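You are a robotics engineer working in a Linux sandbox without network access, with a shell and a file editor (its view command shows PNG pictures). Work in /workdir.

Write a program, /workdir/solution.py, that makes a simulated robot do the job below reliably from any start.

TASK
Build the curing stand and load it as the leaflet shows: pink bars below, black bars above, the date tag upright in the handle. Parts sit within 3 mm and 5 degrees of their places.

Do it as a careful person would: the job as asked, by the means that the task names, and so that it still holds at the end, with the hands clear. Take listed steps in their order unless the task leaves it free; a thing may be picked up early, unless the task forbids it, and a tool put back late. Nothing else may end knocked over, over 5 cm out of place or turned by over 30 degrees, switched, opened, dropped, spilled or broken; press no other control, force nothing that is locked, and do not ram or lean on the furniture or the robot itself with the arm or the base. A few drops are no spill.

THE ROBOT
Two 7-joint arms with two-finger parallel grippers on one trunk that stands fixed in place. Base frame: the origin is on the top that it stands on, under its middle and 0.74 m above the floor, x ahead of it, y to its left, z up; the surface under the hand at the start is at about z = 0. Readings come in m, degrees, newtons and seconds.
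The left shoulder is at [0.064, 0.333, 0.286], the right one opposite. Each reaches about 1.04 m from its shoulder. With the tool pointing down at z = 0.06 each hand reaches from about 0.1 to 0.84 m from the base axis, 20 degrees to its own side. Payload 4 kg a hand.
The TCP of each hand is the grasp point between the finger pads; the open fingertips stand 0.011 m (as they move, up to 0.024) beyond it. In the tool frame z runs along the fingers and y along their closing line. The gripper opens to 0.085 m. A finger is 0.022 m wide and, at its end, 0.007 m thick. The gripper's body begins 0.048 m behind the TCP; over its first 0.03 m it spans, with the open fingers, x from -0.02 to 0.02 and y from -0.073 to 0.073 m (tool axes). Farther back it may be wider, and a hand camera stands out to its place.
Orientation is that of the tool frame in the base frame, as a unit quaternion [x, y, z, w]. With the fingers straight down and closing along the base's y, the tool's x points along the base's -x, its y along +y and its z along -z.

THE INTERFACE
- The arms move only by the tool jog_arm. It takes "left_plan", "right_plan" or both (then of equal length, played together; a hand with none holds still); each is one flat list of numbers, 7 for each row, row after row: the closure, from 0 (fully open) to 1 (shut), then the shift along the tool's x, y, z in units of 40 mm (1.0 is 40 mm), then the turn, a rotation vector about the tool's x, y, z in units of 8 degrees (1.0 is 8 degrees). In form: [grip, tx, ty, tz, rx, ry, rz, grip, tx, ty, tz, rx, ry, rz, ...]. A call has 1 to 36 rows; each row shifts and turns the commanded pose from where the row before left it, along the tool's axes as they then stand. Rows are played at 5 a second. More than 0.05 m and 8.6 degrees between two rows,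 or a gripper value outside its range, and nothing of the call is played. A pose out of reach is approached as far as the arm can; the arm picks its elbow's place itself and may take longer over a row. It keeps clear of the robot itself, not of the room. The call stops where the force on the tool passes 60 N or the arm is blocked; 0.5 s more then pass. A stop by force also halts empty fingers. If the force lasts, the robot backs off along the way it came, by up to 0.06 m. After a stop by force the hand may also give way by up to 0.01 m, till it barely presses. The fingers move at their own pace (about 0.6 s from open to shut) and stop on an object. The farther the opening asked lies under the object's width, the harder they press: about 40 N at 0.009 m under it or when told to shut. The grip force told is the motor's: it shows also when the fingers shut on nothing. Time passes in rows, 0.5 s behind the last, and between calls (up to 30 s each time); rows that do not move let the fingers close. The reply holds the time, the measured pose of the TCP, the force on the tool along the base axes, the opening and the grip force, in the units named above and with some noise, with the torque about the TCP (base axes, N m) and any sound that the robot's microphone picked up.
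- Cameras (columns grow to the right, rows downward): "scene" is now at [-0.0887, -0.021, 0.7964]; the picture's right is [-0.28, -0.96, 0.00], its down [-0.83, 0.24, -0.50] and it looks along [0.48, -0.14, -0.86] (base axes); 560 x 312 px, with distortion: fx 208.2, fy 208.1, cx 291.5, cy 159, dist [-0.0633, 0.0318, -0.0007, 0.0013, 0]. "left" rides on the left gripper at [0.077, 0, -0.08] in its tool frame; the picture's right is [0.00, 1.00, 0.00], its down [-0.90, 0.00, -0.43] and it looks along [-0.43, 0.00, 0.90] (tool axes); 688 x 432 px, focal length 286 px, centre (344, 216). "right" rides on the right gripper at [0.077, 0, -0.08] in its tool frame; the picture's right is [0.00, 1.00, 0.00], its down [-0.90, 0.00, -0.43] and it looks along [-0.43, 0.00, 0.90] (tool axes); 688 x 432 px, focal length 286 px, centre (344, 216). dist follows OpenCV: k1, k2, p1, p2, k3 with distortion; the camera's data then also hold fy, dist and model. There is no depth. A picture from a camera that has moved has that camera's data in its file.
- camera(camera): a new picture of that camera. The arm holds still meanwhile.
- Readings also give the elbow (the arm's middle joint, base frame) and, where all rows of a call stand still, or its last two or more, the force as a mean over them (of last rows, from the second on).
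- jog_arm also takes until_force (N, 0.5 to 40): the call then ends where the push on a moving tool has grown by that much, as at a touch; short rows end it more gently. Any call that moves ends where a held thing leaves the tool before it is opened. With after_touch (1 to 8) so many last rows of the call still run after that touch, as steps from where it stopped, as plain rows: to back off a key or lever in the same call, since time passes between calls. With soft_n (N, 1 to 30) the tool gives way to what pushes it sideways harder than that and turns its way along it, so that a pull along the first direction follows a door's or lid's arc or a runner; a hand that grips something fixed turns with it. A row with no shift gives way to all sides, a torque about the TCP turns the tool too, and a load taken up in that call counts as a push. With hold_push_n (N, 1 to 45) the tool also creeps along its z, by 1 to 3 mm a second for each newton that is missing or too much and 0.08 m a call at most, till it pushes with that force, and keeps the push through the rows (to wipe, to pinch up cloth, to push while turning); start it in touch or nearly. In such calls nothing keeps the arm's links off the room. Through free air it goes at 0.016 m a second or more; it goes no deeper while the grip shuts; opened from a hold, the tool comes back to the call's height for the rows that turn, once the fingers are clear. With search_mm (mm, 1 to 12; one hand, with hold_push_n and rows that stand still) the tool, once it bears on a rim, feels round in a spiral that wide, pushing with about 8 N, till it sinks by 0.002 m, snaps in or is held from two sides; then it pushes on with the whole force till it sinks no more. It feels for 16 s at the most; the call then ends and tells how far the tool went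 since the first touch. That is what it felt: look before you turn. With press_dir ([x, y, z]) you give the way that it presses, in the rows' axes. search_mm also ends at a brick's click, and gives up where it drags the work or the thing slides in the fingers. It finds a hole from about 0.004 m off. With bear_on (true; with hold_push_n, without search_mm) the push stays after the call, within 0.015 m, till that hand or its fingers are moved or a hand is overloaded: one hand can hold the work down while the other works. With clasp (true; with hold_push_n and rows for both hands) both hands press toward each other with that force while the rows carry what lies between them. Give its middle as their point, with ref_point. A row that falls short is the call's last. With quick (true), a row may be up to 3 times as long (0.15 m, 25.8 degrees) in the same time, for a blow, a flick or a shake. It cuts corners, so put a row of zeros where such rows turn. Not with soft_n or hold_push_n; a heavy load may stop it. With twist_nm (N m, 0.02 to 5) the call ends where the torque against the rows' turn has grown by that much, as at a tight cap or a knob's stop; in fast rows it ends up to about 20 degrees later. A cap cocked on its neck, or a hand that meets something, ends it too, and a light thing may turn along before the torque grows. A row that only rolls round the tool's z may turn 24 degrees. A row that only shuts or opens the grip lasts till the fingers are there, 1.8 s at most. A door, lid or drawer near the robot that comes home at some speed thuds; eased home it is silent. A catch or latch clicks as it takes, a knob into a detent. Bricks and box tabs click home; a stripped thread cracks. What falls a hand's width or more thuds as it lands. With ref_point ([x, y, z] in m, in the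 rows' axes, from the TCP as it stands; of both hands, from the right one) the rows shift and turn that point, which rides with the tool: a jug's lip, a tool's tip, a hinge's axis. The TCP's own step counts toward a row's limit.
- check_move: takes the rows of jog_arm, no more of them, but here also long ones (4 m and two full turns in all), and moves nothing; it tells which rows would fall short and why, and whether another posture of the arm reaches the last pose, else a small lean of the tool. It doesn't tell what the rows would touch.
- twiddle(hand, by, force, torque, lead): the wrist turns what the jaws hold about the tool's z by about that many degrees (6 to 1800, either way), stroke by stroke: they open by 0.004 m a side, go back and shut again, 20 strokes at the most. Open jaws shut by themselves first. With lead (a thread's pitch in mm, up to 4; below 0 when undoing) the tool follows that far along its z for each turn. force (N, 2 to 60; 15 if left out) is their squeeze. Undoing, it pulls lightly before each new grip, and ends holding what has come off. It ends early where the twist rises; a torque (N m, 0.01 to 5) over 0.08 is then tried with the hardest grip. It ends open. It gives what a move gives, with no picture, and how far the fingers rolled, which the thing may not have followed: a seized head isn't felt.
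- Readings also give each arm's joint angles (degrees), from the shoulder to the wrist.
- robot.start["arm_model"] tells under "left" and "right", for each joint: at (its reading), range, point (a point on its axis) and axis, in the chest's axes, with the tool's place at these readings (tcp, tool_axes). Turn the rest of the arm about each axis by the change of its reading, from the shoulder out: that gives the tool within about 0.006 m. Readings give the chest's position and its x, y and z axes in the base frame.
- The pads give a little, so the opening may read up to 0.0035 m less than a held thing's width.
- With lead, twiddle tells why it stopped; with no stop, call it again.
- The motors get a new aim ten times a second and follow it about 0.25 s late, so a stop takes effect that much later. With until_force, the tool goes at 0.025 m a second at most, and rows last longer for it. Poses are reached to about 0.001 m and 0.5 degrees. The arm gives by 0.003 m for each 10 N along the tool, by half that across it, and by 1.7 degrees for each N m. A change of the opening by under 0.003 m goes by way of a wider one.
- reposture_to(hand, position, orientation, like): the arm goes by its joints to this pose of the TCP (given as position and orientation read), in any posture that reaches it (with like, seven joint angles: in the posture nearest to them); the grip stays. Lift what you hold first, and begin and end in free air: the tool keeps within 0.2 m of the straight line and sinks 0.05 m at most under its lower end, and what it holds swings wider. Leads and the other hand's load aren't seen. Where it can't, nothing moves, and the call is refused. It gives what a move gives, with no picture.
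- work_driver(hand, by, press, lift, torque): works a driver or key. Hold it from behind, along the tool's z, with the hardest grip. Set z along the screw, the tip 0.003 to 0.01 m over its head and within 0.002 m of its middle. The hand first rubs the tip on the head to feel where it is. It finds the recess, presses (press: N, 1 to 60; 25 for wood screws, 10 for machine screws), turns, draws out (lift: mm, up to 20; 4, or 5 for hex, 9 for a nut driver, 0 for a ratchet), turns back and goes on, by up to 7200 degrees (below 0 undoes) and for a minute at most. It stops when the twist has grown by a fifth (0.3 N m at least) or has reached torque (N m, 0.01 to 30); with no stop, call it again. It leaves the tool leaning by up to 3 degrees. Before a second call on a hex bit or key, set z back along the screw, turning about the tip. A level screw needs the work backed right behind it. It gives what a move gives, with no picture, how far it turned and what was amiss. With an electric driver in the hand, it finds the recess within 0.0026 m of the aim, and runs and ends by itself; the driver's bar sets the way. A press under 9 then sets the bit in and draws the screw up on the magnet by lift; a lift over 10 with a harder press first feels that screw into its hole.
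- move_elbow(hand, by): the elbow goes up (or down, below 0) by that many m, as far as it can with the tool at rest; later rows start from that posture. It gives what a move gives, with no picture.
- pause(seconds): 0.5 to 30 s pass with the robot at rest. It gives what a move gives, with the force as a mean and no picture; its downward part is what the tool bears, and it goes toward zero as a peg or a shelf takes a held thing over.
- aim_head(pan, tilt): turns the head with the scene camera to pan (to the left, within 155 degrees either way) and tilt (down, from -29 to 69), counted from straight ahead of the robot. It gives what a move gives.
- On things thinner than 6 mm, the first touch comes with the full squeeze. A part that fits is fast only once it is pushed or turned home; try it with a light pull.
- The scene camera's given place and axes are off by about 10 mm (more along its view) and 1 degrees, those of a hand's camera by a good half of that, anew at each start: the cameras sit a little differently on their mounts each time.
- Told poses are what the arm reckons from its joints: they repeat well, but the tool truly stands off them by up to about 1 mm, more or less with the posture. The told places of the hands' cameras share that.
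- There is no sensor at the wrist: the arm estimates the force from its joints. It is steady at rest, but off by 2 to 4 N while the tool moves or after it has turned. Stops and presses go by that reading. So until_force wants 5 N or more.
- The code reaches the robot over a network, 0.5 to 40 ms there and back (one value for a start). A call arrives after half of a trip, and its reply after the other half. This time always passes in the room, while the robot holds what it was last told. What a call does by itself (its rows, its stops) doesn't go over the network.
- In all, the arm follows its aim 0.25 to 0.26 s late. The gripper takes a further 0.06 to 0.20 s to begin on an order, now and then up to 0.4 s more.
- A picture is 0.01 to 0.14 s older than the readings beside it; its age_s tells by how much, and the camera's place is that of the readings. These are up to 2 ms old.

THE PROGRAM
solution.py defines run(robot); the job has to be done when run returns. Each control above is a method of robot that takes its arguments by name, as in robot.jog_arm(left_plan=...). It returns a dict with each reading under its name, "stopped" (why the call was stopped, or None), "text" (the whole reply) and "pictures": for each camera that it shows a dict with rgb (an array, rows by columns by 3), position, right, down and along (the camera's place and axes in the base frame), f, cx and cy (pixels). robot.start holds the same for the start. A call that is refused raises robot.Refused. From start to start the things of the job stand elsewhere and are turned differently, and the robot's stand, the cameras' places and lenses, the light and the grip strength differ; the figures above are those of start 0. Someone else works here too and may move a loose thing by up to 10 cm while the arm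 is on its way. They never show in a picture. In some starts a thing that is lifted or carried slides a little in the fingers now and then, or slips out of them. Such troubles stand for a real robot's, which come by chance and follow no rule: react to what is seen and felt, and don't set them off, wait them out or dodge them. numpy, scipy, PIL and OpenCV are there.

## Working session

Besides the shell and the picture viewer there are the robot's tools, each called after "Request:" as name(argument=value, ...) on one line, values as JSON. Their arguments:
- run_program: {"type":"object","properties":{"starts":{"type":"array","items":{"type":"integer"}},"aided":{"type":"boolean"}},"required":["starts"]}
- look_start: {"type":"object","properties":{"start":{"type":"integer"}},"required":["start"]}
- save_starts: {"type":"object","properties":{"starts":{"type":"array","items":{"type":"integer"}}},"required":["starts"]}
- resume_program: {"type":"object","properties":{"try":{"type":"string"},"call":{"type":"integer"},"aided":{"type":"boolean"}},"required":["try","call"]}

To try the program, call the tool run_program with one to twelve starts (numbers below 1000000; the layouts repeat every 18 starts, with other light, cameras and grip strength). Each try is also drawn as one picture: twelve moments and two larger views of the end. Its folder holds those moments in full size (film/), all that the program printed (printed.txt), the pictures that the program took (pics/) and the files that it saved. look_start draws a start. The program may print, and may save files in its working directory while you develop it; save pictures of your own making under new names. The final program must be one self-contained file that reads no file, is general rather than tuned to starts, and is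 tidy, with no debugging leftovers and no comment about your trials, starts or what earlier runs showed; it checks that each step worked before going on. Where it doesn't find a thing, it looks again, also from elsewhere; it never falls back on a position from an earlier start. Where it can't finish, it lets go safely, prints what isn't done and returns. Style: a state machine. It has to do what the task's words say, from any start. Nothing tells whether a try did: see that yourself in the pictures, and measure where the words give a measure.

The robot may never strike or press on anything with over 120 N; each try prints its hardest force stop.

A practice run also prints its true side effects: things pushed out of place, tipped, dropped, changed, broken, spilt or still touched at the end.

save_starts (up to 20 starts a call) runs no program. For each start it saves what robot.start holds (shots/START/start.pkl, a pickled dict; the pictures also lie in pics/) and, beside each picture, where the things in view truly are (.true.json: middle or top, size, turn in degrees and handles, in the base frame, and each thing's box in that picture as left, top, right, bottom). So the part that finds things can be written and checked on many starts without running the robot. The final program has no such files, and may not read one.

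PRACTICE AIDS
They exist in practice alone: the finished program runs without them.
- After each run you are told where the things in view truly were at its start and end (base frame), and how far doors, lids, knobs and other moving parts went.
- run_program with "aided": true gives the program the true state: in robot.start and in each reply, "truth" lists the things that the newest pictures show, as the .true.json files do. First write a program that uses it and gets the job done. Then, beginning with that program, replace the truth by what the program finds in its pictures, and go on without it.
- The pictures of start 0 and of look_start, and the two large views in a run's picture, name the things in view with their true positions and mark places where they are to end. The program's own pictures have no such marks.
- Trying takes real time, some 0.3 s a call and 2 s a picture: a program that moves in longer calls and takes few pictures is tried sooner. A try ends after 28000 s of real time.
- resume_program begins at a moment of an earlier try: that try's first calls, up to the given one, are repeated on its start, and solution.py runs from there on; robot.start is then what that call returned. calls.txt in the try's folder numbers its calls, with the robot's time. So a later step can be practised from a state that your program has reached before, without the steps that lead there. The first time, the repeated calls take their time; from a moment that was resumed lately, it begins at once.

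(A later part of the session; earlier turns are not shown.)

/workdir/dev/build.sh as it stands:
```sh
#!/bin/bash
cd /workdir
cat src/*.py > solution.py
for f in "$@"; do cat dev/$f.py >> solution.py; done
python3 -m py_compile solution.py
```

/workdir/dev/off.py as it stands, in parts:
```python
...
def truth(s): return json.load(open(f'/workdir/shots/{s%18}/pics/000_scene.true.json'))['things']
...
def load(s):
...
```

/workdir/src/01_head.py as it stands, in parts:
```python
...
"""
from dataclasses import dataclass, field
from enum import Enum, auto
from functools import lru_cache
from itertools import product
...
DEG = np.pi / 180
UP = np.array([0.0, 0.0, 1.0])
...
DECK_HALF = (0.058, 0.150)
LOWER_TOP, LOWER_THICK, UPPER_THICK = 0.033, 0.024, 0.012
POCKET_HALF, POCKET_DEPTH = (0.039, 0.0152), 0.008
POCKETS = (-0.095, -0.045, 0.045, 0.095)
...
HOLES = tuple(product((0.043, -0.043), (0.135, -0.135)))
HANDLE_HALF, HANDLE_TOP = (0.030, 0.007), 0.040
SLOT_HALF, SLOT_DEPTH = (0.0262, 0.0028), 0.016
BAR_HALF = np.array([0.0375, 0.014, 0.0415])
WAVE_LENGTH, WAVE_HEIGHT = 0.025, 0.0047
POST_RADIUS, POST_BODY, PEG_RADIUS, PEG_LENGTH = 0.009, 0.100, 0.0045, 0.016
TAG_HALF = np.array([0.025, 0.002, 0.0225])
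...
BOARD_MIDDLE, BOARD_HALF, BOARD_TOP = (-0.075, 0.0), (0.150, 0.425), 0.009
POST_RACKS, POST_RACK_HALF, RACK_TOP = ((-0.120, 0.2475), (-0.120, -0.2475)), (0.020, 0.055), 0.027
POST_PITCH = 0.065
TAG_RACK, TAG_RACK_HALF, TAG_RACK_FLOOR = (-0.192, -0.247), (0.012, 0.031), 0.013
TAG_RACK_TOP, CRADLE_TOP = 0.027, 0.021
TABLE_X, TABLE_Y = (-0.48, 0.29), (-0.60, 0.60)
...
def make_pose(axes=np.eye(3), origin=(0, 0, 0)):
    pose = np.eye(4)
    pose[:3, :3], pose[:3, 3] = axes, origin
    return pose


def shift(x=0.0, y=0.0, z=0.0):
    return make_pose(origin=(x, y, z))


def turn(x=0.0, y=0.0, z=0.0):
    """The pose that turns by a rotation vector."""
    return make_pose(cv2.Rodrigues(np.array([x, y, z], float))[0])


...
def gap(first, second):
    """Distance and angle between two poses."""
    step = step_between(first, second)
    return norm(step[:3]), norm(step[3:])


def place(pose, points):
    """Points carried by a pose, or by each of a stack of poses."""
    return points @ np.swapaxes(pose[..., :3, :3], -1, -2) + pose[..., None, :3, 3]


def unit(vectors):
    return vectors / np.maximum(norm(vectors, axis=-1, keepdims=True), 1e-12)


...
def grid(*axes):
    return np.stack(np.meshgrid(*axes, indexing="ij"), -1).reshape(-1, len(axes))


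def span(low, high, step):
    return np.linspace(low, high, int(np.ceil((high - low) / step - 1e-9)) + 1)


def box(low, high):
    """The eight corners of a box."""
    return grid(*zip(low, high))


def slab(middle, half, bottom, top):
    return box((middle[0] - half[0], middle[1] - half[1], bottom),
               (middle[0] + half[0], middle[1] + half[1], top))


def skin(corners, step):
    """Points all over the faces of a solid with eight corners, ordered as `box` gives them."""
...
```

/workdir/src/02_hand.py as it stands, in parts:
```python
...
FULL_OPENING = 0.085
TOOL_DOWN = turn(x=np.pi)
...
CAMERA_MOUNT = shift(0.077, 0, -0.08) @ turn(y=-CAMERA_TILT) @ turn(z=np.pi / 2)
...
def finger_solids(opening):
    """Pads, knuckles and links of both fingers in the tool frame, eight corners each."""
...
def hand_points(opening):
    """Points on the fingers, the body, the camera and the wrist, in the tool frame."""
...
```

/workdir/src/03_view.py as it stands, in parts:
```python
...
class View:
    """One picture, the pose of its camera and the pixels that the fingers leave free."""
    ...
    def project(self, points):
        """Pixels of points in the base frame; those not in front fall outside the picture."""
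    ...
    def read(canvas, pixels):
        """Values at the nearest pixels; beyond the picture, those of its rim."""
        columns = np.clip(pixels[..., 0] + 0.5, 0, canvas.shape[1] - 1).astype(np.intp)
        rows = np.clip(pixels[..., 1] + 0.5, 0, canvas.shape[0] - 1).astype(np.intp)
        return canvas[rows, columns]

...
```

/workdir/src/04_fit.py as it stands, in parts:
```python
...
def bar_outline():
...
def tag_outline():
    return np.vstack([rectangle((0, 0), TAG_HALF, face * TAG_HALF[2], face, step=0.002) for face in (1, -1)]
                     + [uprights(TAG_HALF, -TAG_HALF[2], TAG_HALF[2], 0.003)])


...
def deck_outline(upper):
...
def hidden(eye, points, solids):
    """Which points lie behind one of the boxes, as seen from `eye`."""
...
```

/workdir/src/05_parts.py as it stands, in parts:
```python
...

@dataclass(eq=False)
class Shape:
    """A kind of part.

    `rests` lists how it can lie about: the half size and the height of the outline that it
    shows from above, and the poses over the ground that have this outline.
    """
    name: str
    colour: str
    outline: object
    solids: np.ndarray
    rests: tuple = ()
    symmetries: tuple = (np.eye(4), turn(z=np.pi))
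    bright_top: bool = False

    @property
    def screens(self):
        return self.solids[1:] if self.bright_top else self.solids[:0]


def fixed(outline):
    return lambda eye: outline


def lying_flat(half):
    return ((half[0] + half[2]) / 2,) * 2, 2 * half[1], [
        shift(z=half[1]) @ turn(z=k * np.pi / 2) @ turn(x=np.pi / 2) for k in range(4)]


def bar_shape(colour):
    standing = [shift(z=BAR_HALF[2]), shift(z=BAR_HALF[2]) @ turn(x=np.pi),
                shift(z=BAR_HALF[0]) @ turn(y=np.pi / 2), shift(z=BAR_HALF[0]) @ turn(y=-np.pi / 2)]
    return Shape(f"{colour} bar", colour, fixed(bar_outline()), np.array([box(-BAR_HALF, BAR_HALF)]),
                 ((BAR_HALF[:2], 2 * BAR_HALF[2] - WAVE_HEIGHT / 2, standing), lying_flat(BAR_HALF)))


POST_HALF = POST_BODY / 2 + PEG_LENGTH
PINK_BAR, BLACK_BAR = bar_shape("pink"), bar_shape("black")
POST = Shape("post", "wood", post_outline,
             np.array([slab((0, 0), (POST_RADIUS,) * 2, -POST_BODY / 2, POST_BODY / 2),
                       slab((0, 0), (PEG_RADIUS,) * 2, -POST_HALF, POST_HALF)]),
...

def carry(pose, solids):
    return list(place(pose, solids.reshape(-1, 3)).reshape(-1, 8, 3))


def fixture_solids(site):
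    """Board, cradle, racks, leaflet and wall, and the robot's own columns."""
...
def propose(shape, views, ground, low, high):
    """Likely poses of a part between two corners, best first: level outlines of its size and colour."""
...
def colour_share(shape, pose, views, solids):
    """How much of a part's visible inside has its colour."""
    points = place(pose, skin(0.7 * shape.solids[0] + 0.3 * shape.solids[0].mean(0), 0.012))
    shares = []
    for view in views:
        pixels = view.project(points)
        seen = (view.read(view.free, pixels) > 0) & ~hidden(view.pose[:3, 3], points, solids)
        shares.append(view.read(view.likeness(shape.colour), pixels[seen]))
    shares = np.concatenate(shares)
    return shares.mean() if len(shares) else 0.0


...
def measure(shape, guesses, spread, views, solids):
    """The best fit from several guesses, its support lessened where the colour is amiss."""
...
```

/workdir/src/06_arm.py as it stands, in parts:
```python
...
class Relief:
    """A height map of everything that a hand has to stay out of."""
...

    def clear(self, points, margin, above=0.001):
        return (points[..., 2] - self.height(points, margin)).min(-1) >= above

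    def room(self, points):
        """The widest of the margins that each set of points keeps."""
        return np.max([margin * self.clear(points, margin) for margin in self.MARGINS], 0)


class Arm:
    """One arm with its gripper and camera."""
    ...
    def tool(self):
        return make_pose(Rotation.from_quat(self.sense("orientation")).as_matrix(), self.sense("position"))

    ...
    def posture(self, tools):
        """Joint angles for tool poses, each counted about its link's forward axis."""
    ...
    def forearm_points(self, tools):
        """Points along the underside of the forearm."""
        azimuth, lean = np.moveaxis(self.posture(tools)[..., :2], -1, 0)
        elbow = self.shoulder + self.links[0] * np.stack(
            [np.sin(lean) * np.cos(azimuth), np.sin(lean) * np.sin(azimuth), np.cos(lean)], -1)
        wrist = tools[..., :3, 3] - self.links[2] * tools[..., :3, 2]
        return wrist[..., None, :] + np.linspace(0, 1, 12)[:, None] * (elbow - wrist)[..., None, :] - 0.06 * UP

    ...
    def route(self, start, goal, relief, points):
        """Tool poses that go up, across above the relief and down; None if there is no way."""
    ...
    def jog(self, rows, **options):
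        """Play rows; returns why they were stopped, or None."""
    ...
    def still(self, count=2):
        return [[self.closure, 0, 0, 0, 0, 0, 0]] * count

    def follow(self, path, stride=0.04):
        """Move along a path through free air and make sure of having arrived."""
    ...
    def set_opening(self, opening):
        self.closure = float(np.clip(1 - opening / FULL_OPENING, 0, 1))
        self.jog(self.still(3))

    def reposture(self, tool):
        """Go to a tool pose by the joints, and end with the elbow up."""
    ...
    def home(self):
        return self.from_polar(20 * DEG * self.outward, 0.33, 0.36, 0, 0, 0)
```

```bash
cd /workdir && python3 - <<'EOF'
s=open('/workdir/src/05_parts.py').read()
a=s.index('@dataclass(eq=False)\nclass Shape');b=s.index('def carry(')
s=s[:a]+'''@dataclass(eq=False)
class Grasp:
    """The tool's pose in a part's frame; `lean` is its angle off the part's upright axis."""
    tool: np.ndarray
    width: float
    lean: float
    cost: float


def grasps(width, spin, reach, leans, cost=0.0, offsets=(0.0,), backs=(0.0,), middle=0.0):
    """Grasps across `width`: the TCP lies on an ellipse, shifted sideways and drawn back."""
    return [Grasp(turn(z=spin) @ shift(reach[0] * np.sin(lean), 0, middle + reach[1] * np.cos(lean)) @ turn(y=lean)
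                  @ shift(offset, 0, back) @ TOOL_DOWN, width, abs(lean),
                  cost + 1.5 * min(abs(lean), 0.8) + 25 * abs(offset) + 60 * back)
            for lean in DEG * np.unique([leans, np.negative(leans)]) for back in backs
            for offset in (offsets if abs(lean) < 35 * DEG else (0.0,))]


@dataclass(eq=False)
class Shape:
    """A kind of part.

    `rests` lists how it can lie about: the half size and the height of the outline that it
    shows from above, and the poses over the ground that have this outline.  `steepest` is the
    greatest lean of a grasp with which it is put into its seat.
    """
    name: str
    colour: str
    outline: object
    solids: np.ndarray
    rests: tuple = ()
    grasps: tuple = ()
    steepest: float = 31 * DEG
    symmetries: tuple = (np.eye(4), turn(z=np.pi))
    bright_top: bool = False

    @property
    def screens(self):
        return self.solids[1:] if self.bright_top else self.solids[:0]

    @cached_property
    def points(self):
        return np.vstack([skin(solid, 0.008) for solid in self.solids])

    @cached_property
    def core(self):
        return skin(0.7 * self.solids[0] + 0.3 * self.solids[0].mean(0), 0.012)


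def fixed(outline):
    return lambda eye: outline


def lying_flat(half):
    return ((half[0] + half[2]) / 2,) * 2, 2 * half[1], [
        shift(z=half[1]) @ turn(z=k * np.pi / 2) @ turn(x=np.pi / 2) for k in range(4)]


def bar_shape(colour):
    standing = [shift(z=BAR_HALF[2]), shift(z=BAR_HALF[2]) @ turn(x=np.pi),
                shift(z=BAR_HALF[0]) @ turn(y=np.pi / 2), shift(z=BAR_HALF[0]) @ turn(y=-np.pi / 2)]
    return Shape(
        f"{colour} bar", colour, fixed(bar_outline()), np.array([box(-BAR_HALF, BAR_HALF)]),
        ((BAR_HALF[:2], 2 * BAR_HALF[2] - WAVE_HEIGHT / 2, standing), lying_flat(BAR_HALF)),
        grasps(2 * BAR_HALF[1], 0, (0.028, 0.0345), (0, 15, 30, 45, 60, 90, 120, 135, 180),
               offsets=(0, 0.011, -0.011, 0.022, -0.022), backs=(0, 0.008))
        + grasps(2 * BAR_HALF[0], np.pi / 2, (0.010, 0.025), (0, 15, 30, 45, 60, 75, 90, 120, 135, 180),
                 cost=1.0, backs=(0, 0.004)))


POST_HALF = POST_BODY / 2 + PEG_LENGTH
PINK_BAR, BLACK_BAR = bar_shape("pink"), bar_shape("black")
POST = Shape(
    "post", "wood", post_outline,
    np.array([slab((0, 0), (POST_RADIUS,) * 2, -POST_BODY / 2, POST_BODY / 2),
              slab((0, 0), (PEG_RADIUS,) * 2, -POST_HALF, POST_HALF)]),
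    (((POST_BODY / 2, POST_RADIUS), POST_RADIUS, [shift(z=POST_RADIUS) @ turn(y=np.pi / 2)]),),
    grasps(2 * POST_RADIUS, 0, (0, 0), (0, 15, 30), middle=0.042)
    + grasps(2 * POST_RADIUS, 0, (0, 0), (45, 60, 75, 90), middle=0.025, backs=(0.018, 0.021, 0.024)),
    steepest=91 * DEG,
    symmetries=tuple(turn(x=end) @ turn(z=k * np.pi / 6) for end in (0, np.pi) for k in range(12)))
TAG = Shape(
    "date tag", "white", fixed(tag_outline()), np.array([box(-TAG_HALF, TAG_HALF)]), (lying_flat(TAG_HALF),),
    grasps(2 * TAG_HALF[1], 0, (0.02, 0.026), (0, 15, 30), offsets=(0, 0.01, -0.01)))
LOWER_DECK = Shape(
    "lower deck", "wood", fixed(deck_outline(False)), np.array([slab((0, 0), DECK_HALF, -LOWER_THICK, 0)]),
    bright_top=True)
UPPER_DECK = Shape(
    "upper deck", "pale", fixed(deck_outline(True)),
    np.array([slab((0, 0), DECK_HALF, -UPPER_THICK, 0), slab((0, 0), HANDLE_HALF, 0, HANDLE_TOP)]),
    ((DECK_HALF, UPPER_THICK, [shift(z=UPPER_THICK)]),),
    grasps(2 * HANDLE_HALF[1], 0, (0.02, 0.0), (0, 15, 30), middle=0.032), bright_top=True)


'''+s[b:]
s=s.replace("place(pose, skin(0.7 * shape.solids[0] + 0.3 * shape.solids[0].mean(0), 0.012))","place(pose, shape.core)")
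s+='''def overlap(points, solids):
    """The share of the points that lie inside one of the boxes."""
    corners = np.array(solids)
    local = (points - corners[:, :1]) @ inv(corners[:, (4, 2, 1)] - corners[:, :1])
    return (np.abs(local - 0.5) < 0.5).all(-1).any(0).mean()


# ------------------------------------------------------------------------------- the world

SURE, DOUBTFUL = 0.52, 0.40
ROUGH, CLOSE = (0.005, 0.005, 0.004, 0.06, 0.06, 0.1), (0.003, 0.003, 0.0015, 0.02, 0.02, 0.04)


@dataclass(eq=False)
class Part:
    """A part, where it was last seen, and the seat of the stand that it sits in."""
    shape: Shape
    pose: np.ndarray
    lost: bool = True
    seat: object = None


@dataclass(eq=False)
class Seat:
    """A place for a part, in the frame of a deck; the part sinks `depth` into it."""
    shape: Shape
    host: Part
    offset: np.ndarray
    depth: float

    @property
    def pose(self):
        return self.host.pose @ self.offset

    def miss(self, pose):
        """Distance and angle by which a part at this pose is off the seat."""
        if self.shape is POST:
            return norm(pose[:3, 3] - self.pose[:3, 3]), np.arccos(min(1.0, abs(pose[:3, 2] @ self.pose[:3, 2])))
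        return min((gap(pose @ symmetry, self.pose) for symmetry in self.shape.symmetries), key=lambda miss: miss[1])

    def holds(self, pose):
        distance, angle = self.miss(pose)
        return distance < 0.003 and angle < 4 * DEG


class World:
    """What is known of the fixture and the parts."""

    def __init__(self, site):
        self.site, self.fixtures = site, fixture_solids(site)
        self.lower, self.upper = Part(LOWER_DECK, site @ shift(z=LOWER_TOP), False), Part(UPPER_DECK, site)
        self.parts = [self.upper, *[Part(shape, site) for shape in (TAG, *4 * (POST, PINK_BAR, BLACK_BAR))]]
        lower, upper, sunk = self.lower, self.upper, BAR_HALF[2] - POCKET_DEPTH
        self.seats = [
            *[Seat(PINK_BAR, lower, shift(0, y, sunk), POCKET_DEPTH) for y in POCKETS],
            *[Seat(POST, lower, shift(*hole, POST_BODY / 2), PEG_LENGTH) for hole in HOLES],
            Seat(UPPER_DECK, lower, shift(z=POST_BODY + UPPER_THICK), PEG_LENGTH),
            *[Seat(BLACK_BAR, upper, shift(0, y, sunk), POCKET_DEPTH) for y in POCKETS],
            Seat(TAG, upper, shift(z=HANDLE_TOP - SLOT_DEPTH + TAG_HALF[2]), SLOT_DEPTH)]
        self.racks = [
            *[Seat(POST, lower, shift(x, y + side * POST_PITCH / 2, RACK_TOP + POST_BODY / 2 - LOWER_TOP), PEG_LENGTH)
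              for x, y in POST_RACKS for side in (1, -1)],
            Seat(TAG, lower, shift(*TAG_RACK, TAG_RACK_FLOOR + TAG_HALF[2] - LOWER_TOP) @ turn(z=np.pi / 2),
                 TAG_RACK_TOP - TAG_RACK_FLOOR)]
        corners = place(site, box((TABLE_X[0], TABLE_Y[0], 0), (TABLE_X[1], TABLE_Y[1], 0)))
        self.table = corners.min(0), corners.max(0)

    def known(self, without=()):
        return [part for part in self.parts if not part.lost and part not in without]

    def part_solids(self, without=()):
        return [solid for part in self.known(without) for solid in carry(part.pose, part.shape.solids)]

    def solids(self, without=()):
        return self.fixtures + self.part_solids(without)

    def screens(self, part):
        """The solids that may hide a part's edges."""
        return self.part_solids([part]) if part is self.lower else self.solids([part])

    def lost(self):
        return [part for part in self.parts if part.lost]

    def empty_seats(self):
        return [seat for seat in self.seats if all(part.seat is not seat for part in self.parts)]

    def settle(self, part, pose):
        """Note where a part was seen, and whether it sits in a seat whose turn has come."""
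        part.pose, part.lost, part.seat = pose, False, None
        seats = [seat for seat in self.empty_seats() if seat.shape is part.shape
                 and (seat.host is self.lower or self.upper.seat)]
        part.seat = next((seat for seat in seats if seat.holds(pose)), None)

    def locate(self, views, around=None, within=0.2):
        """Look for the lost parts: in the racks and seats, then anywhere (or around a point)."""
        low, high = self.table
        if around is not None:
            low, high = np.maximum(low, around - within), np.minimum(high, around + within)
        for shape in (UPPER_DECK, POST, TAG, PINK_BAR, BLACK_BAR):
            wanted = [part for part in self.lost() if part.shape is shape]
            for guesses, spread in self.candidates(shape, views, low, high) if wanted else ():
                solids = self.solids()
                if overlap(place(guesses[0], shape.core), solids) > 0.4:
                    continue
                found = measure(shape, guesses, spread, views, solids)
                if found.support > SURE and found.count > 25 and overlap(place(found.pose, shape.core), solids) < 0.2:
                    part = min(wanted, key=lambda part: norm(part.pose[:3, 3] - found.pose[:3, 3]))
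                    self.settle(part, found.pose)
                    wanted.remove(part)
                if not wanted:
                    break

    def candidates(self, shape, views, low, high):
        for seat in self.racks + self.empty_seats():
            if seat.shape is shape and not seat.host.lost and (seat.host is self.lower or self.upper.seat):
                if shape is not UPPER_DECK or sum(part.shape is POST and bool(part.seat) for part in self.parts) == 4:
                    yield [seat.pose], CLOSE
        plate = [] if self.upper.lost else carry(self.upper.pose, UPPER_DECK.solids[:1])
        for _, guesses in propose(shape, views, Relief(self.fixtures[:2] + plate), low, high)[:24]:
            yield guesses, ROUGH

    def refresh(self, view, without=()):
        """Check the loose parts that a new picture shows well, and follow those that were moved."""
        for part in self.known(without):
            if part.seat or norm(part.pose[:3, 3] - view.pose[:3, 3]) > 0.4:
                continue
            solids = self.screens(part)
            points = place(part.pose, part.shape.points[::3])
            if np.mean((view.read(view.free, view.project(points)) > 0) & ~hidden(view.pose[:3, 3], points, solids)) < 0.6:
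                continue
            found = measure(part.shape, [part.pose], CLOSE, [view], solids)
            if found.support < DOUBTFUL:
                part.lost = True
            elif found.support > SURE and gap(found.pose, part.pose)[0] > 0.004:
                part.pose = found.pose


'''
open('/workdir/src/05_parts.py','w').write(s)
s=open('/workdir/src/01_head.py').read()
s=s.replace('import lru_cache','import cached_property, lru_cache')
open('/workdir/src/01_head.py','w').write(s)
EOF
cat > src/07_plan.py <<'EOF'
# ------------------------------------------------------------------------------- planning

@dataclass(eq=False)
class Move:
    """One arm takes a part at `start` with a grasp and puts it into a seat."""
    cost: float
    arm: Arm
    grasp: Grasp
    start: np.ndarray
    seat: Seat = None


def tight_opening(grasp):
    return round(min(grasp.width + 0.009, FULL_OPENING), 4)


def awkwardness(arm, tools, grasp, relief):
    """For each tool pose, a cost for little room and strained joints; infinite if it won't do."""
    slack = np.minimum(arm.slack(tools), arm.slack(shift(z=0.08) @ tools))
    costs = np.where((slack > 0) & (tools[:, 2, 2] < 0.02), 2 * np.exp(-np.abs(slack) / (10 * DEG)), np.inf)
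    fine = np.isfinite(costs)
    if fine.any():
        tools, opening = tools[fine], tight_opening(grasp)
        room = relief.room(hand_in_place(tools, opening))
        room *= relief.clear(place(tools, skin(finger_solids(grasp.width)[0], 0.02)), 0, 0.0005)
        room *= relief.clear(arm.forearm_points(tools), 0.05)
        costs[fine] += np.where(room > 0, np.interp(room, relief.MARGINS, (4, 1.4, 0.6, 0.2, 0)), np.inf)
    return costs


class Planner:
    """Chooses arm, grasp and seat for one part, by way of a spot to regrasp it if need be."""

    def __init__(self, world, arms, part, failures):
        self.world, self.arms, self.part, self.shape, self.failures = world, arms, part, part.shape, failures
        self.solids = world.solids([part])
        self.reliefs = {arm: Relief(self.solids + other.parked_solids()) for arm, other in zip(arms, arms[::-1])}

    def picks(self, pose):
        """The ways to take the part at a pose, one for each arm and grasp, cheapest first."""
        if self.shape is POST and abs(pose[2, 2]) < 0.95:
            level = unit(np.cross(UP, pose[:3, 2]))
            pose = make_pose(np.c_[np.cross(level, pose[:3, 2]), level, pose[:3, 2]], pose[:3, 3])
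        starts, moves = pose @ np.array(self.shape.symmetries), []
        for arm, grasp in product(self.arms, self.shape.grasps):
            tools = starts @ grasp.tool
            costs = awkwardness(arm, tools, grasp, self.reliefs[arm]) + 10 * np.abs(tools[:, 2, 1]) ** 2
            if np.isfinite(costs.min()):
                cost = costs.min() + grasp.cost + 1.5 * self.failures[self.part, arm, grasp]
                moves.append(Move(cost, arm, grasp, starts[costs.argmin()]))
        return sorted(moves, key=lambda move: move.cost)

    def deliveries(self, picks, seats, blind=0.0):
        """For each seat that can be reached, the cheapest move to it; cheapest first."""
        goals, relief = np.array([seat.pose for seat in seats]), self.reliefs[self.arms[0]]
        costs, chosen = np.full(len(seats), np.inf), [None] * len(seats)
        for pick in picks:
            tools = goals @ pick.grasp.tool
            totals = pick.cost + awkwardness(pick.arm, tools, pick.grasp, self.reliefs[pick.arm])
            for k in np.nonzero(totals < costs)[0]:
                total = totals[k] + (blind and blind * self.blindness(tools[k], seats[k]))
                if total < costs[k]:
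                    costs[k], chosen[k] = total, Move(total, pick.arm, pick.grasp, pick.start, seats[k])
        return sorted(filter(None, chosen), key=lambda move: move.cost)

    def blindness(self, tool, seat):
        """The share of the part that other things hide from the camera just before it goes in."""
        raised = shift(z=seat.depth + 0.008)
        eye = (raised @ tool @ CAMERA_MOUNT)[:3, 3]
        return hidden(eye, place(raised @ seat.pose, self.shape.points[::5]), self.solids).mean()

    def variants(self, seats):
        """The seats that nothing lies on, in every way round that keeps the part's top up."""
        relief = Relief(self.solids)
        return [Seat(seat.shape, seat.host, seat.offset @ symmetry, seat.depth) for seat in seats
                if relief.clear(place(shift(z=seat.depth + 0.003) @ seat.pose, self.shape.points), 0)
                for symmetry in self.shape.symmetries if symmetry[2, 2] > 0]

    def spots(self, rest):
        """Seats on open, even ground, for the part in one of its resting poses."""
        world, relief = self.world, Relief(self.solids)
        local = grid(span(-0.32, 0.08, 0.02), span(-0.52, 0.52, 0.02))
        off_edge = (np.abs(local - BOARD_MIDDLE) - BOARD_HALF).max(1)
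        radius = norm(place(rest, self.shape.points)[:, :2], axis=1).max()
        points = place(world.site, np.c_[local, BOARD_TOP * (off_edge < 0)])
        room = relief.distance(points, BOARD_TOP + 0.002) - radius
        reach = np.min([np.abs(norm(points[:, :2] - arm.shoulder[:2], axis=1) - 0.42) for arm in self.arms], 0)
        merit = np.where((np.abs(off_edge) > radius) & (room > 0.012), np.minimum(room, 0.07) - 0.25 * reach, -np.inf)
        seats = []
        for _ in range(10):
            if np.isfinite(merit.max()):
                point = points[merit.argmax()]
                merit[norm(points - point, axis=1) < 0.09] = -np.inf
                seats += [Seat(self.shape, world.lower, inv(world.lower.pose) @ shift(*point) @ turn(z=yaw) @ rest, 0.0)
                          for yaw in np.arange(12) * np.pi / 6]
        return seats

    def plan(self, pose, seats, stages=0):
        """The first move on the way to one of the seats, with so many regrasps; or None."""
        picks = self.picks(pose)
        if stages == 0:
            picks = [pick for pick in picks if pick.grasp.lean < self.shape.steepest]
            moves = self.deliveries(picks[:24], seats, blind=3.0) if seats else []
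            return moves[0] if moves else None
        moves = []
        for stations in self.stations(upright=stages == 1):
            moves += self.deliveries(picks, stations) if stations else []
        tried = Counter()
        for move in sorted(moves, key=lambda move: move.cost):
            attitude = tuple(np.round(move.seat.pose[:3, :3], 1).ravel())
            tried[attitude] += 1
            if tried[attitude] <= 2 and self.plan(move.seat.pose, seats, stages - 1):
                return move
        return None

    def stations(self, upright):
        """Groups of places where the part can be let go of and taken anew."""
        racks = self.variants([rack for rack in self.world.racks if rack.shape is self.shape])
        first, last = self.shape.rests[0][2][0], self.shape.rests[-1][2][0]
        if upright:
            return [racks if self.shape in (POST, TAG) else self.spots(first)]
        return [self.spots(last)]


EOF
python3 - <<'EOF'
s=open('/workdir/src/01_head.py').read()
s=s.replace('from dataclasses','from collections import Counter\nfrom dataclasses')
open('/workdir/src/01_head.py','w').write(s)
s=open('/workdir/src/02_hand.py').read()
s+='''def hand_in_place(tools, opening):
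    """The hand's points for tool poses; all but the pads are lowered a little, for safety."""
    points = hand_points(opening)
    return place(tools, points) - 0.004 * (points[:, 2:] < -0.02) * UP


'''
open('/workdir/src/02_hand.py','w').write(s)
s=open('/workdir/src/06_arm.py').read()
s=s.replace('''    def clear(self, points''','''    def distance(self, points, level):
        """How far each point is from the nearest thing that stands higher than `level`."""
        cells = cv2.distanceTransform((self.grown[0] < level).astype(np.uint8), cv2.DIST_L2, 5)
        return self.CELL * View.read(cells, ((points[..., :2] - self.LOW) / self.CELL)[..., ::-1])

    def clear(self, points''')
s=s.replace('''        return np.max([margin * self.clear(points, margin) for margin in self.MARGINS], 0)
''','''        room, keeps = np.zeros(len(points)), np.ones(len(points), bool)
        for margin in self.MARGINS:
            keeps[keeps] = self.clear(points[keeps], margin)
            room[keeps] = margin
        return room
''')
s=s.rstrip()+'''

    def parked_solids(self):
        """The space that the arm takes up at home."""
        return carry(shift(*self.shoulder[:2]) @ turn(z=20 * DEG * self.outward),
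                     np.array([box((-0.06, -0.09, 0), (0.45, 0.09, 1.0))]))


'''
open('/workdir/src/06_arm.py','w').write(s)
EOF
cat >> dev/off.py <<'EOF'
from types import SimpleNamespace as NS
def fake_arms(s=0):
    st=pickle.load(open(f'/workdir/shots/{s%18}/start.pkl','rb'))
    return [Arm(NS(start=st),sd,dict(st)) for sd in ('left','right')]
EOF
cat > dev/t_plan.py <<'EOF'
exec(open('/workdir/dev/off.py').read())
def true_world(s,flip=0):
    T=truth(s);d=[t for t in T if t['name']=='lower deck'][0]['centre']
    w=World(shift(d[0],d[1]))
    for t in T:
        sh={'rose soap':PINK_BAR,'charcoal soap':BLACK_BAR,'upper deck':UPPER_DECK,'post':POST,'date tag':TAG}.get(t['name'])
        if not sh: continue
        P=shift(*t['centre'])@turn(z=t['yaw']*DEG)
        if sh is UPPER_DECK: P=P@turn(z=np.pi/2)@shift(z=-0.014)
        elif t['tilt']>45: P=P@turn(z=flip*np.pi)@turn(x=np.pi/2)
        w.settle([p for p in w.lost() if p.shape is sh][0],P)
    return w
if __name__=='__main__':
  for s in (range(18) if len(sys.argv)<2 else map(int,sys.argv[1:])):
   for flip in ((0,1) if any(t['tilt']>45 for t in truth(s)) else (0,)):
    w=true_world(s,flip);arms=fake_arms(s);out=[];t0=time.time()
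    if w.lost(): print('lost',[p.shape.name for p in w.lost()])
    while w.empty_seats():
        sh=w.empty_seats()[0].shape;best=None
        for stages in range(3):
            for p in [p for p in w.known() if p.shape is sh and not p.seat]:
                pl=Planner(w,arms,p,Counter())
                m=pl.plan(p.pose,pl.variants([q for q in w.empty_seats() if q.shape is sh]),stages)
                if m and (not best or m.cost<best[0].cost): best=(m,p)
            if best: break
        if not best: out.append('FAIL '+sh.name);break
        m,p=best;w.settle(p,m.seat.pose)
        out.append('%s%s%.1f%s%s'%(sh.name[:2],m.arm.side[0].upper(),m.cost,'' if m.grasp.lean==0 else '/%d'%round(m.grasp.lean/DEG),('w' if m.grasp.width>0.05 else '')+'*'*stages))
    print(s,flip,'%.0fs'%(time.time()-t0),*out,flush=True)
EOF
timeout 560 python3 dev/t_plan.py 0 8 10
```

```text
0 0 11s piR0.3 piL0.8 piL5.8 piR3.9/75w* piR1.6w poR0.3 poR0.3 poR1.1/30 poR1.4/30 upL0.2 blR0.2 blR1.3/15 blR3.0 blL5.8/30 FAIL date tag
0 1 10s piR0.3 piL0.8 piL5.8 piR5.4/75w* piR1.6w poR0.3 poR0.3 poR1.1/30 poR1.4/30 upL0.2 blR0.2 blR1.3/15 blR3.0 blL5.8/30 FAIL date tag
8 0 4s piL0.2 piR0.8/15 piL2.2/15w FAIL pink bar
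10 0 12s piL0.1 piL0.2 piL4.8 piR4.8 poL0.3 poR0.6/15 poL1.0/30 poL1.2/30 upR0.6 blL1.1/15 blR1.8/15w blL2.2/15w blR2.9/90w** blR3.3/45w* blR1.5w daR2.4/30
10 1 13s piL0.1 piL0.2 piL4.8 piR4.8 poL0.3 poR0.6/15 poL1.0/30 poL1.2/30 upR0.6 blL1.1/15 blR1.8/15w blL2.2/15w blR2.9/75w** blR3.5/60w* blR1.5w daR2.4/30
```

```bash
cd /workdir && cat > dev/e5.py <<'EOF'

import pickle
def run(robot):
    rd=dict(robot.start); LOG=[]
    L,R=arms=[Arm(robot,s,rd) for s in ('left','right')]
    def snap(a,tag):
        pic=robot.camera(camera=a.side)['pictures'][a.side]
        LOG.append((a.side,tag,{k:v for k,v in rd.items() if k!='pictures'},pic))
    for a in arms:
        t=a.tool(); up=t.copy(); up[2,3]=max(t[2,3],0.33); up[0,3]=min(t[0,3],0.42)
        g=up.copy(); g[:3,3]=(0.38,a.outward*0.36,0.38)
        a.follow([up,g])
    for a in arms:
        a.reposture(a.home())
    site=shift(0.442,0.02)
    rel=Relief([place(site,box((0.09,-0.22,0),(0.3,0.22,0.265))),place(site,box((0.29,-1,0),(0.6,1,1))),place(site,box((-0.4,-0.6,0),(0.1,0.6,0.15)))])
    def go(a,g):
        r=a.route(a.aim,g,rel,hand_points(FULL_OPENING))
        if r is None: print('no route',a.slack(g)/DEG); return
        a.follow(r)
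    for k,(x,y,z,yaw) in enumerate(((-0.01,0,0.2,0),(-0.03,-0.01,0.2,90),(-0.03,-0.04,0.2,-70),(-0.12,-0.2,0.36,0))):
        go(R,site@shift(x,y,z)@turn(z=yaw*DEG)@TOOL_DOWN);snap(R,'c%d'%k)
    # right tool points to +y, camera on the lower... upper side, looking level
    g=shift(0.36,0.02,0.25)@turn(z=np.pi/2)@turn(y=-100*DEG)@TOOL_DOWN
    print(R.slack(g)/DEG)
    go(R,g)
    for yaw in (0,-90,90):
        go(L,shift(0.36,0.22,0.25)@turn(z=yaw*DEG)@TOOL_DOWN)
        for o in ((0.085,) if yaw==0 else (0.085,0.037,0.013)):
            L.set_opening(o);L.jog(L.still(3));snap(R,'h')
    pickle.dump((site,LOG),open('log.pkl','wb'))
EOF
dev/build.sh e5; python3 - <<'EOF'
exec(open('/workdir/dev/off.py').read())
L,R=fake_arms(7)
for y in (0.02,-0.05):
  for x in (0.3,0.36,0.42):
    for a in (90,100,110):
        g=shift(x,y,0.25)@turn(z=np.pi/2)@turn(y=-a*DEG)@TOOL_DOWN
        print(x,y,a,R.posture(g)/DEG,R.slack(g)/DEG)
EOF
```

```text
0.3 0.02 90 [  9.57  50.44   0.   144.48  99.26  92.45 165.28] -5.281603495316858
0.3 0.02 100 [ 10.66  61.92   0.   141.9   95.7  103.44 155.92] -0.8977182869763283
0.3 0.02 110 [ 13.84  71.47   0.   137.38  92.   114.08 149.12] -2.08285599652865
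0.36 0.02 90 [  7.69  48.59   0.   133.74  97.68  90.31 177.69] -17.690569536364904
0.36 0.02 100 [  8.57  58.48   0.   131.64  96.67 101.35 169.79] -9.789864613289978
0.36 0.02 110 [ 11.15  67.4    0.   127.83  95.3  112.2  163.83] -3.8303753763175337
0.42 0.02 90 [   6.42   49.11    0.    122.8    96.35   89.1  -171.96] -11.958131258540988
0.42 0.02 100 [   7.15   57.71    0.    120.98   97.38   99.83 -178.68] -18.68287570529037
0.42 0.02 110 [  9.33  65.85   0.   117.63  98.06 110.53 176.34] -16.339375062369584
0.3 -0.05 90 [ -7.    50.54   0.   144.77  83.24  88.16 164.81] -4.806612413274422
0.3 -0.05 100 [ -5.9   62.18   0.   142.4   80.48  96.65 155.38] -1.4017110403987942
0.3 -0.05 110 [ -2.58  72.17   0.   138.47  77.34 105.82 148.05] 2.525717425252793
0.36 -0.05 90 [ -5.61  48.6    0.   133.97  84.39  89.75 177.44] -17.440481380345375
0.36 -0.05 100 [ -4.72  58.56   0.   132.05  83.51  98.96 169.29] -9.28880563332325
0.36 -0.05 110 [ -2.07  67.67   0.   128.77  82.16 108.57 162.65] -2.6466683553490498
0.42 -0.05 90 [  -4.68   49.08    0.    123.     85.36   90.64 -172.11] -12.108735522651926
0.42 -0.05 100 [  -3.94   57.71    0.    121.34   86.23  100.06 -179.03] -19.03464004308654
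0.42 -0.05 110 [ -1.72  65.9    0.   118.46  86.7  109.81 175.37] -15.374707861095827
```

```bash
cd /workdir && sed -i 's|g=shift(0.36,0.02,0.25)@turn(z=np.pi/2)@turn(y=-100\*DEG)@TOOL_DOWN|g=shift(0.36,0.08,0.30)@turn(z=-np.pi/2)@turn(y=60*DEG)@TOOL_DOWN|; s|shift(0.36,0.22,0.25)|shift(0.36,0.22,0.21)|' dev/e5.py && dev/build.sh e5
```

```text
(no output)
```

Request:
run_program(starts=[7])

```text
start 7: the program crashed; ended at 30 s after 7 calls; force stops 0; side effects: none; picture: runs/008_start7/film.png
truly, at the start (base frame, m): upper deck middle [0.24, 0.046, 0.035], turned -90.0 degrees; post middle [0.322, 0.235, 0.077], turned -90.0 degrees; post middle [0.322, 0.3, 0.077], turned -90.0 degrees; post middle [0.322, -0.195, 0.077], turned -90.0 degrees; post middle [0.322, -0.26, 0.077], turned -90.0 degrees; rose soap middle [0.538, 0.523, 0.042], turned 67.0 degrees; rose soap middle [0.318, -0.339, 0.051], turned 95.0 degrees; rose soap middle [0.238, 0.225, 0.051], turned 179.0 degrees; rose soap middle [0.481, -0.266, 0.051], turned 107.0 degrees; charcoal soap middle [0.159, -0.258, 0.014], turned -77.0 degrees; charcoal soap middle [0.261, 0.348, 0.051], turned -34.0 degrees; charcoal soap middle [0.462, -0.392, 0.051], turned -46.0 degrees; charcoal soap middle [0.446, 0.251, 0.051], turned -21.0 degrees; date tag middle [0.25, -0.227, 0.036], turned -90.0 degrees; lower deck middle [0.442, 0.02, 0.021], turned -90.0 degrees; leaflet middle [0.632, 0.02, 0.133], turned -90.0 degrees
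truly, at the end (base frame, m): upper deck middle [0.24, 0.046, 0.035], turned -90.0 degrees; post middle [0.322, 0.235, 0.077], turned -90.0 degrees; post middle [0.322, 0.3, 0.077], turned -90.0 degrees; post middle [0.322, -0.195, 0.077], turned -90.0 degrees; post middle [0.322, -0.26, 0.077], turned -90.0 degrees; rose soap middle [0.538, 0.523, 0.042], turned 67.0 degrees; rose soap middle [0.318, -0.339, 0.051], turned 95.0 degrees; rose soap middle [0.238, 0.225, 0.051], turned 179.0 degrees; rose soap middle [0.481, -0.266, 0.051], turned 107.0 degrees; charcoal soap middle [0.159, -0.258, 0.014], turned -77.0 degrees; charcoal soap middle [0.261, 0.348, 0.051], turned -34.0 degrees; charcoal soap middle [0.462, -0.392, 0.051], turned -46.0 degrees; charcoal soap middle [0.446, 0.251, 0.051], turned -21.0 degrees; date tag middle [0.25, -0.227, 0.036], turned -90.0 degrees; lower deck middle [0.442, 0.02, 0.021], turned -90.0 degrees; leaflet middle [0.632, 0.02, 0.133], turned -90.0 degrees
Traceback (most recent call last):
  File "solution.py", line 1192, in run
    go(R,site@shift(x,y,z)@turn(z=yaw*DEG)@TOOL_DOWN);snap(R,'c%d'%k)
    ~~^^^^^^^^^^^^^^^^^^^^^^^^^^^^^^^^^^^^^^^^^^^^^^^
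  File "solution.py", line 1190, in go
    a.follow(r)
    ~~~~~~~~^^^
  File "solution.py", line 1023, in follow
    raise Setback(f"the {self.side} arm fell short by {1000 * distance:.0f} mm, {angle / DEG:.0f} degrees")
<run_path>.Setback: the right arm fell short by 66 mm, 3 degrees
```

```bash
cd /workdir && cat runs/008_start7/calls.txt; wc -l solution.py; grep -n "def run" solution.py; ls runs/008_start7/film
```

```text
1 4.0 s jog_arm
2 5.9 s jog_arm
3 15.4 s reposture_to
4 24.8 s reposture_to
5 28.5 s jog_arm
6 29.2 s jog_arm
7 29.9 s jog_arm
1201 solution.py
1173:def run(robot):
00_0s.png
01_0s.png
02_6s.png
03_6s.png
04_15s.png
05_15s.png
06_25s.png
07_25s.png
08_30s.png
09_30s.png
10_30s.png
11_30s.png
```

View /workdir/runs/008_start7/film.png

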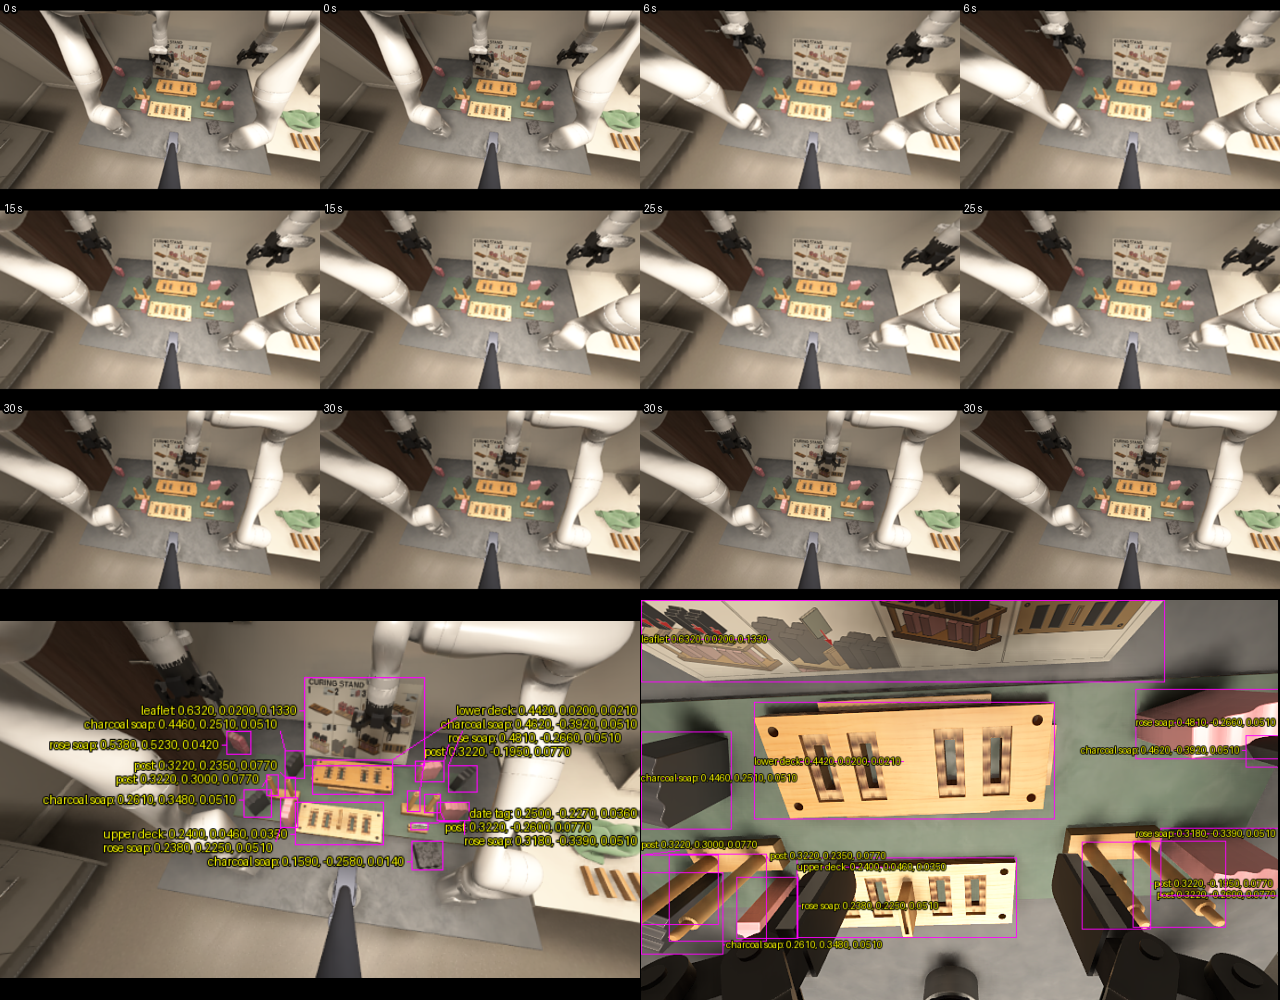

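```bash
cd /workdir && cat > dev/e6.py <<'EOF'

def run(robot):
    rd=dict(robot.start)
    print(rd['text'][:900])
    print(rd['right_joint angles'],rd['right_elbow'])
    r=robot.check_move(right_plan=[0,0,-1.6,0,0,0,0]);print(r['text'][:500])
    r=robot.move_elbow(hand='right',by=0.1);print(r['text'][:200],r['right_joint angles'],r['right_elbow'],r['right_position'],r['t'])
    r=robot.jog_arm(right_plan=[0,0,-0.8,0,0,0,0]*2);print(r['text'][:200],r['right_joint angles'],r['right_elbow'],r['right_position'],r['t'])
EOF
dev/build.sh e6
```

```text
(no output)
```

Request:
resume_program(try="008_start7", call=5)

```text
start 7: the program ran to its end; ended at 30 s after 3 calls; force stops 0; side effects: none; picture: runs/009_start7/film.png
truly, at the start (base frame, m): upper deck middle [0.24, 0.046, 0.035], turned -90.0 degrees; post middle [0.322, 0.235, 0.077], turned -90.0 degrees; post middle [0.322, 0.3, 0.077], turned -90.0 degrees; post middle [0.322, -0.195, 0.077], turned -90.0 degrees; post middle [0.322, -0.26, 0.077], turned -90.0 degrees; rose soap middle [0.538, 0.523, 0.042], turned 67.0 degrees; rose soap middle [0.318, -0.339, 0.051], turned 95.0 degrees; rose soap middle [0.238, 0.225, 0.051], turned 179.0 degrees; rose soap middle [0.481, -0.266, 0.051], turned 107.0 degrees; charcoal soap middle [0.159, -0.258, 0.014], turned -77.0 degrees; charcoal soap middle [0.261, 0.348, 0.051], turned -34.0 degrees; charcoal soap middle [0.462, -0.392, 0.051], turned -46.0 degrees; charcoal soap middle [0.446, 0.251, 0.051], turned -21.0 degrees; date tag middle [0.25, -0.227, 0.036], turned -90.0 degrees; lower deck middle [0.442, 0.02, 0.021], turned -90.0 degrees; leaflet middle [0.632, 0.02, 0.133], turned -90.0 degrees
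truly, at the end (base frame, m): upper deck middle [0.24, 0.046, 0.035], turned -90.0 degrees; post middle [0.322, 0.235, 0.077], turned -90.0 degrees; post middle [0.322, 0.3, 0.077], turned -90.0 degrees; post middle [0.322, -0.195, 0.077], turned -90.0 degrees; post middle [0.322, -0.26, 0.077], turned -90.0 degrees; rose soap middle [0.538, 0.523, 0.042], turned 67.0 degrees; rose soap middle [0.318, -0.339, 0.051], turned 95.0 degrees; rose soap middle [0.238, 0.225, 0.051], turned 179.0 degrees; rose soap middle [0.481, -0.266, 0.051], turned 107.0 degrees; charcoal soap middle [0.159, -0.258, 0.014], turned -77.0 degrees; charcoal soap middle [0.261, 0.348, 0.051], turned -34.0 degrees; charcoal soap middle [0.462, -0.392, 0.051], turned -46.0 degrees; charcoal soap middle [0.446, 0.251, 0.051], turned -21.0 degrees; date tag middle [0.25, -0.227, 0.036], turned -90.0 degrees; lower deck middle [0.442, 0.02, 0.021], turned -90.0 degrees; leaflet middle [0.632, 0.02, 0.133], turned -90.0 degrees
t: 28.5
left_position: [0.3703, 0.4429, 0.3598]
left_orientation: [0.985, 0.174, -0.001, 0.001]
left_wrist_force: [0.7, -1.8, 0.3]
left_ft_torque: [0.18, 0.62, -0.11]
left_grip_width: 0.0853
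left_grip_force: 0.2
left_joint angles: [-23.3, 2.6, -3.2, 94.1, 0.1, 83.3, 0.1]
left_elbow: [0.0748, 0.342, 0.7058]
right_position: [0.4551, -0.0347, 0.2305]
right_orientation: [1.0, -0.019, 0.003, -0.002]
right_wrist_force: [2.3, -2.4, 4.5]
right_ft_torque: [0.45, 0.15, 0.21]
right_grip_width: 0.0853
right_grip_force: 0.0
right_joint angles: [175.4, -54.6, 93.5, 85.0, 54.7, 89.8, -81.5]
right_elbow: [0.399, -0.345, 0.5352]
right hand out of reach, approached as far as the arm can: row 12 (row 12: joint 1 at its end (1 is at the shoulder); short by 0.011 m and 1.0 degrees)
right joints allow a turn about the tool's z of: [90.0, -260.0]
chest position: [-0.0001, -0.0, 0.2858]
chest axes: [[1.0, 0.0, 
[175.4, -54.6, 93.5, 85.0, 54.7, 89.8, -81.5] [0.399, -0.345, 0.5352]
right hand would fall short: row 1 (row 1: joint 1 at its end (1 is at the shoulder); short by 0.063 m and 0.0 degrees; another posture of the arm reaches the last pose)
t: 29.3
left_position: [0.3703, 0.4428, 0.3599]
left_orientation: [0.985, 0.174, -0.001, 0.001]
left_wrist_force: [0.9, -1.7, 0.1]
left_ft_torque: [0.15, 0.67, -0.1]
left_grip_width: 0.0853
left_grip_ [175.4, -53.9, 94.5, 85.0, 53.9, 89.1, -80.9] [0.3959, -0.345, 0.5392] [0.4548, -0.035, 0.2308] 29.3
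t: 30.1
left_position: [0.3702, 0.4429, 0.3599]
left_orientation: [0.985, 0.174, -0.001, 0.001]
left_wrist_force: [0.9, -2.0, 0.0]
left_ft_torque: [0.2, 0.65, -0.08]
left_grip_width: 0.0853
left_grip_ [175.4, -53.9, 94.5, 84.9, 53.8, 88.9, -81.1] [0.3959, -0.345, 0.5392] [0.4557, -0.0338, 0.231] 30.1
```

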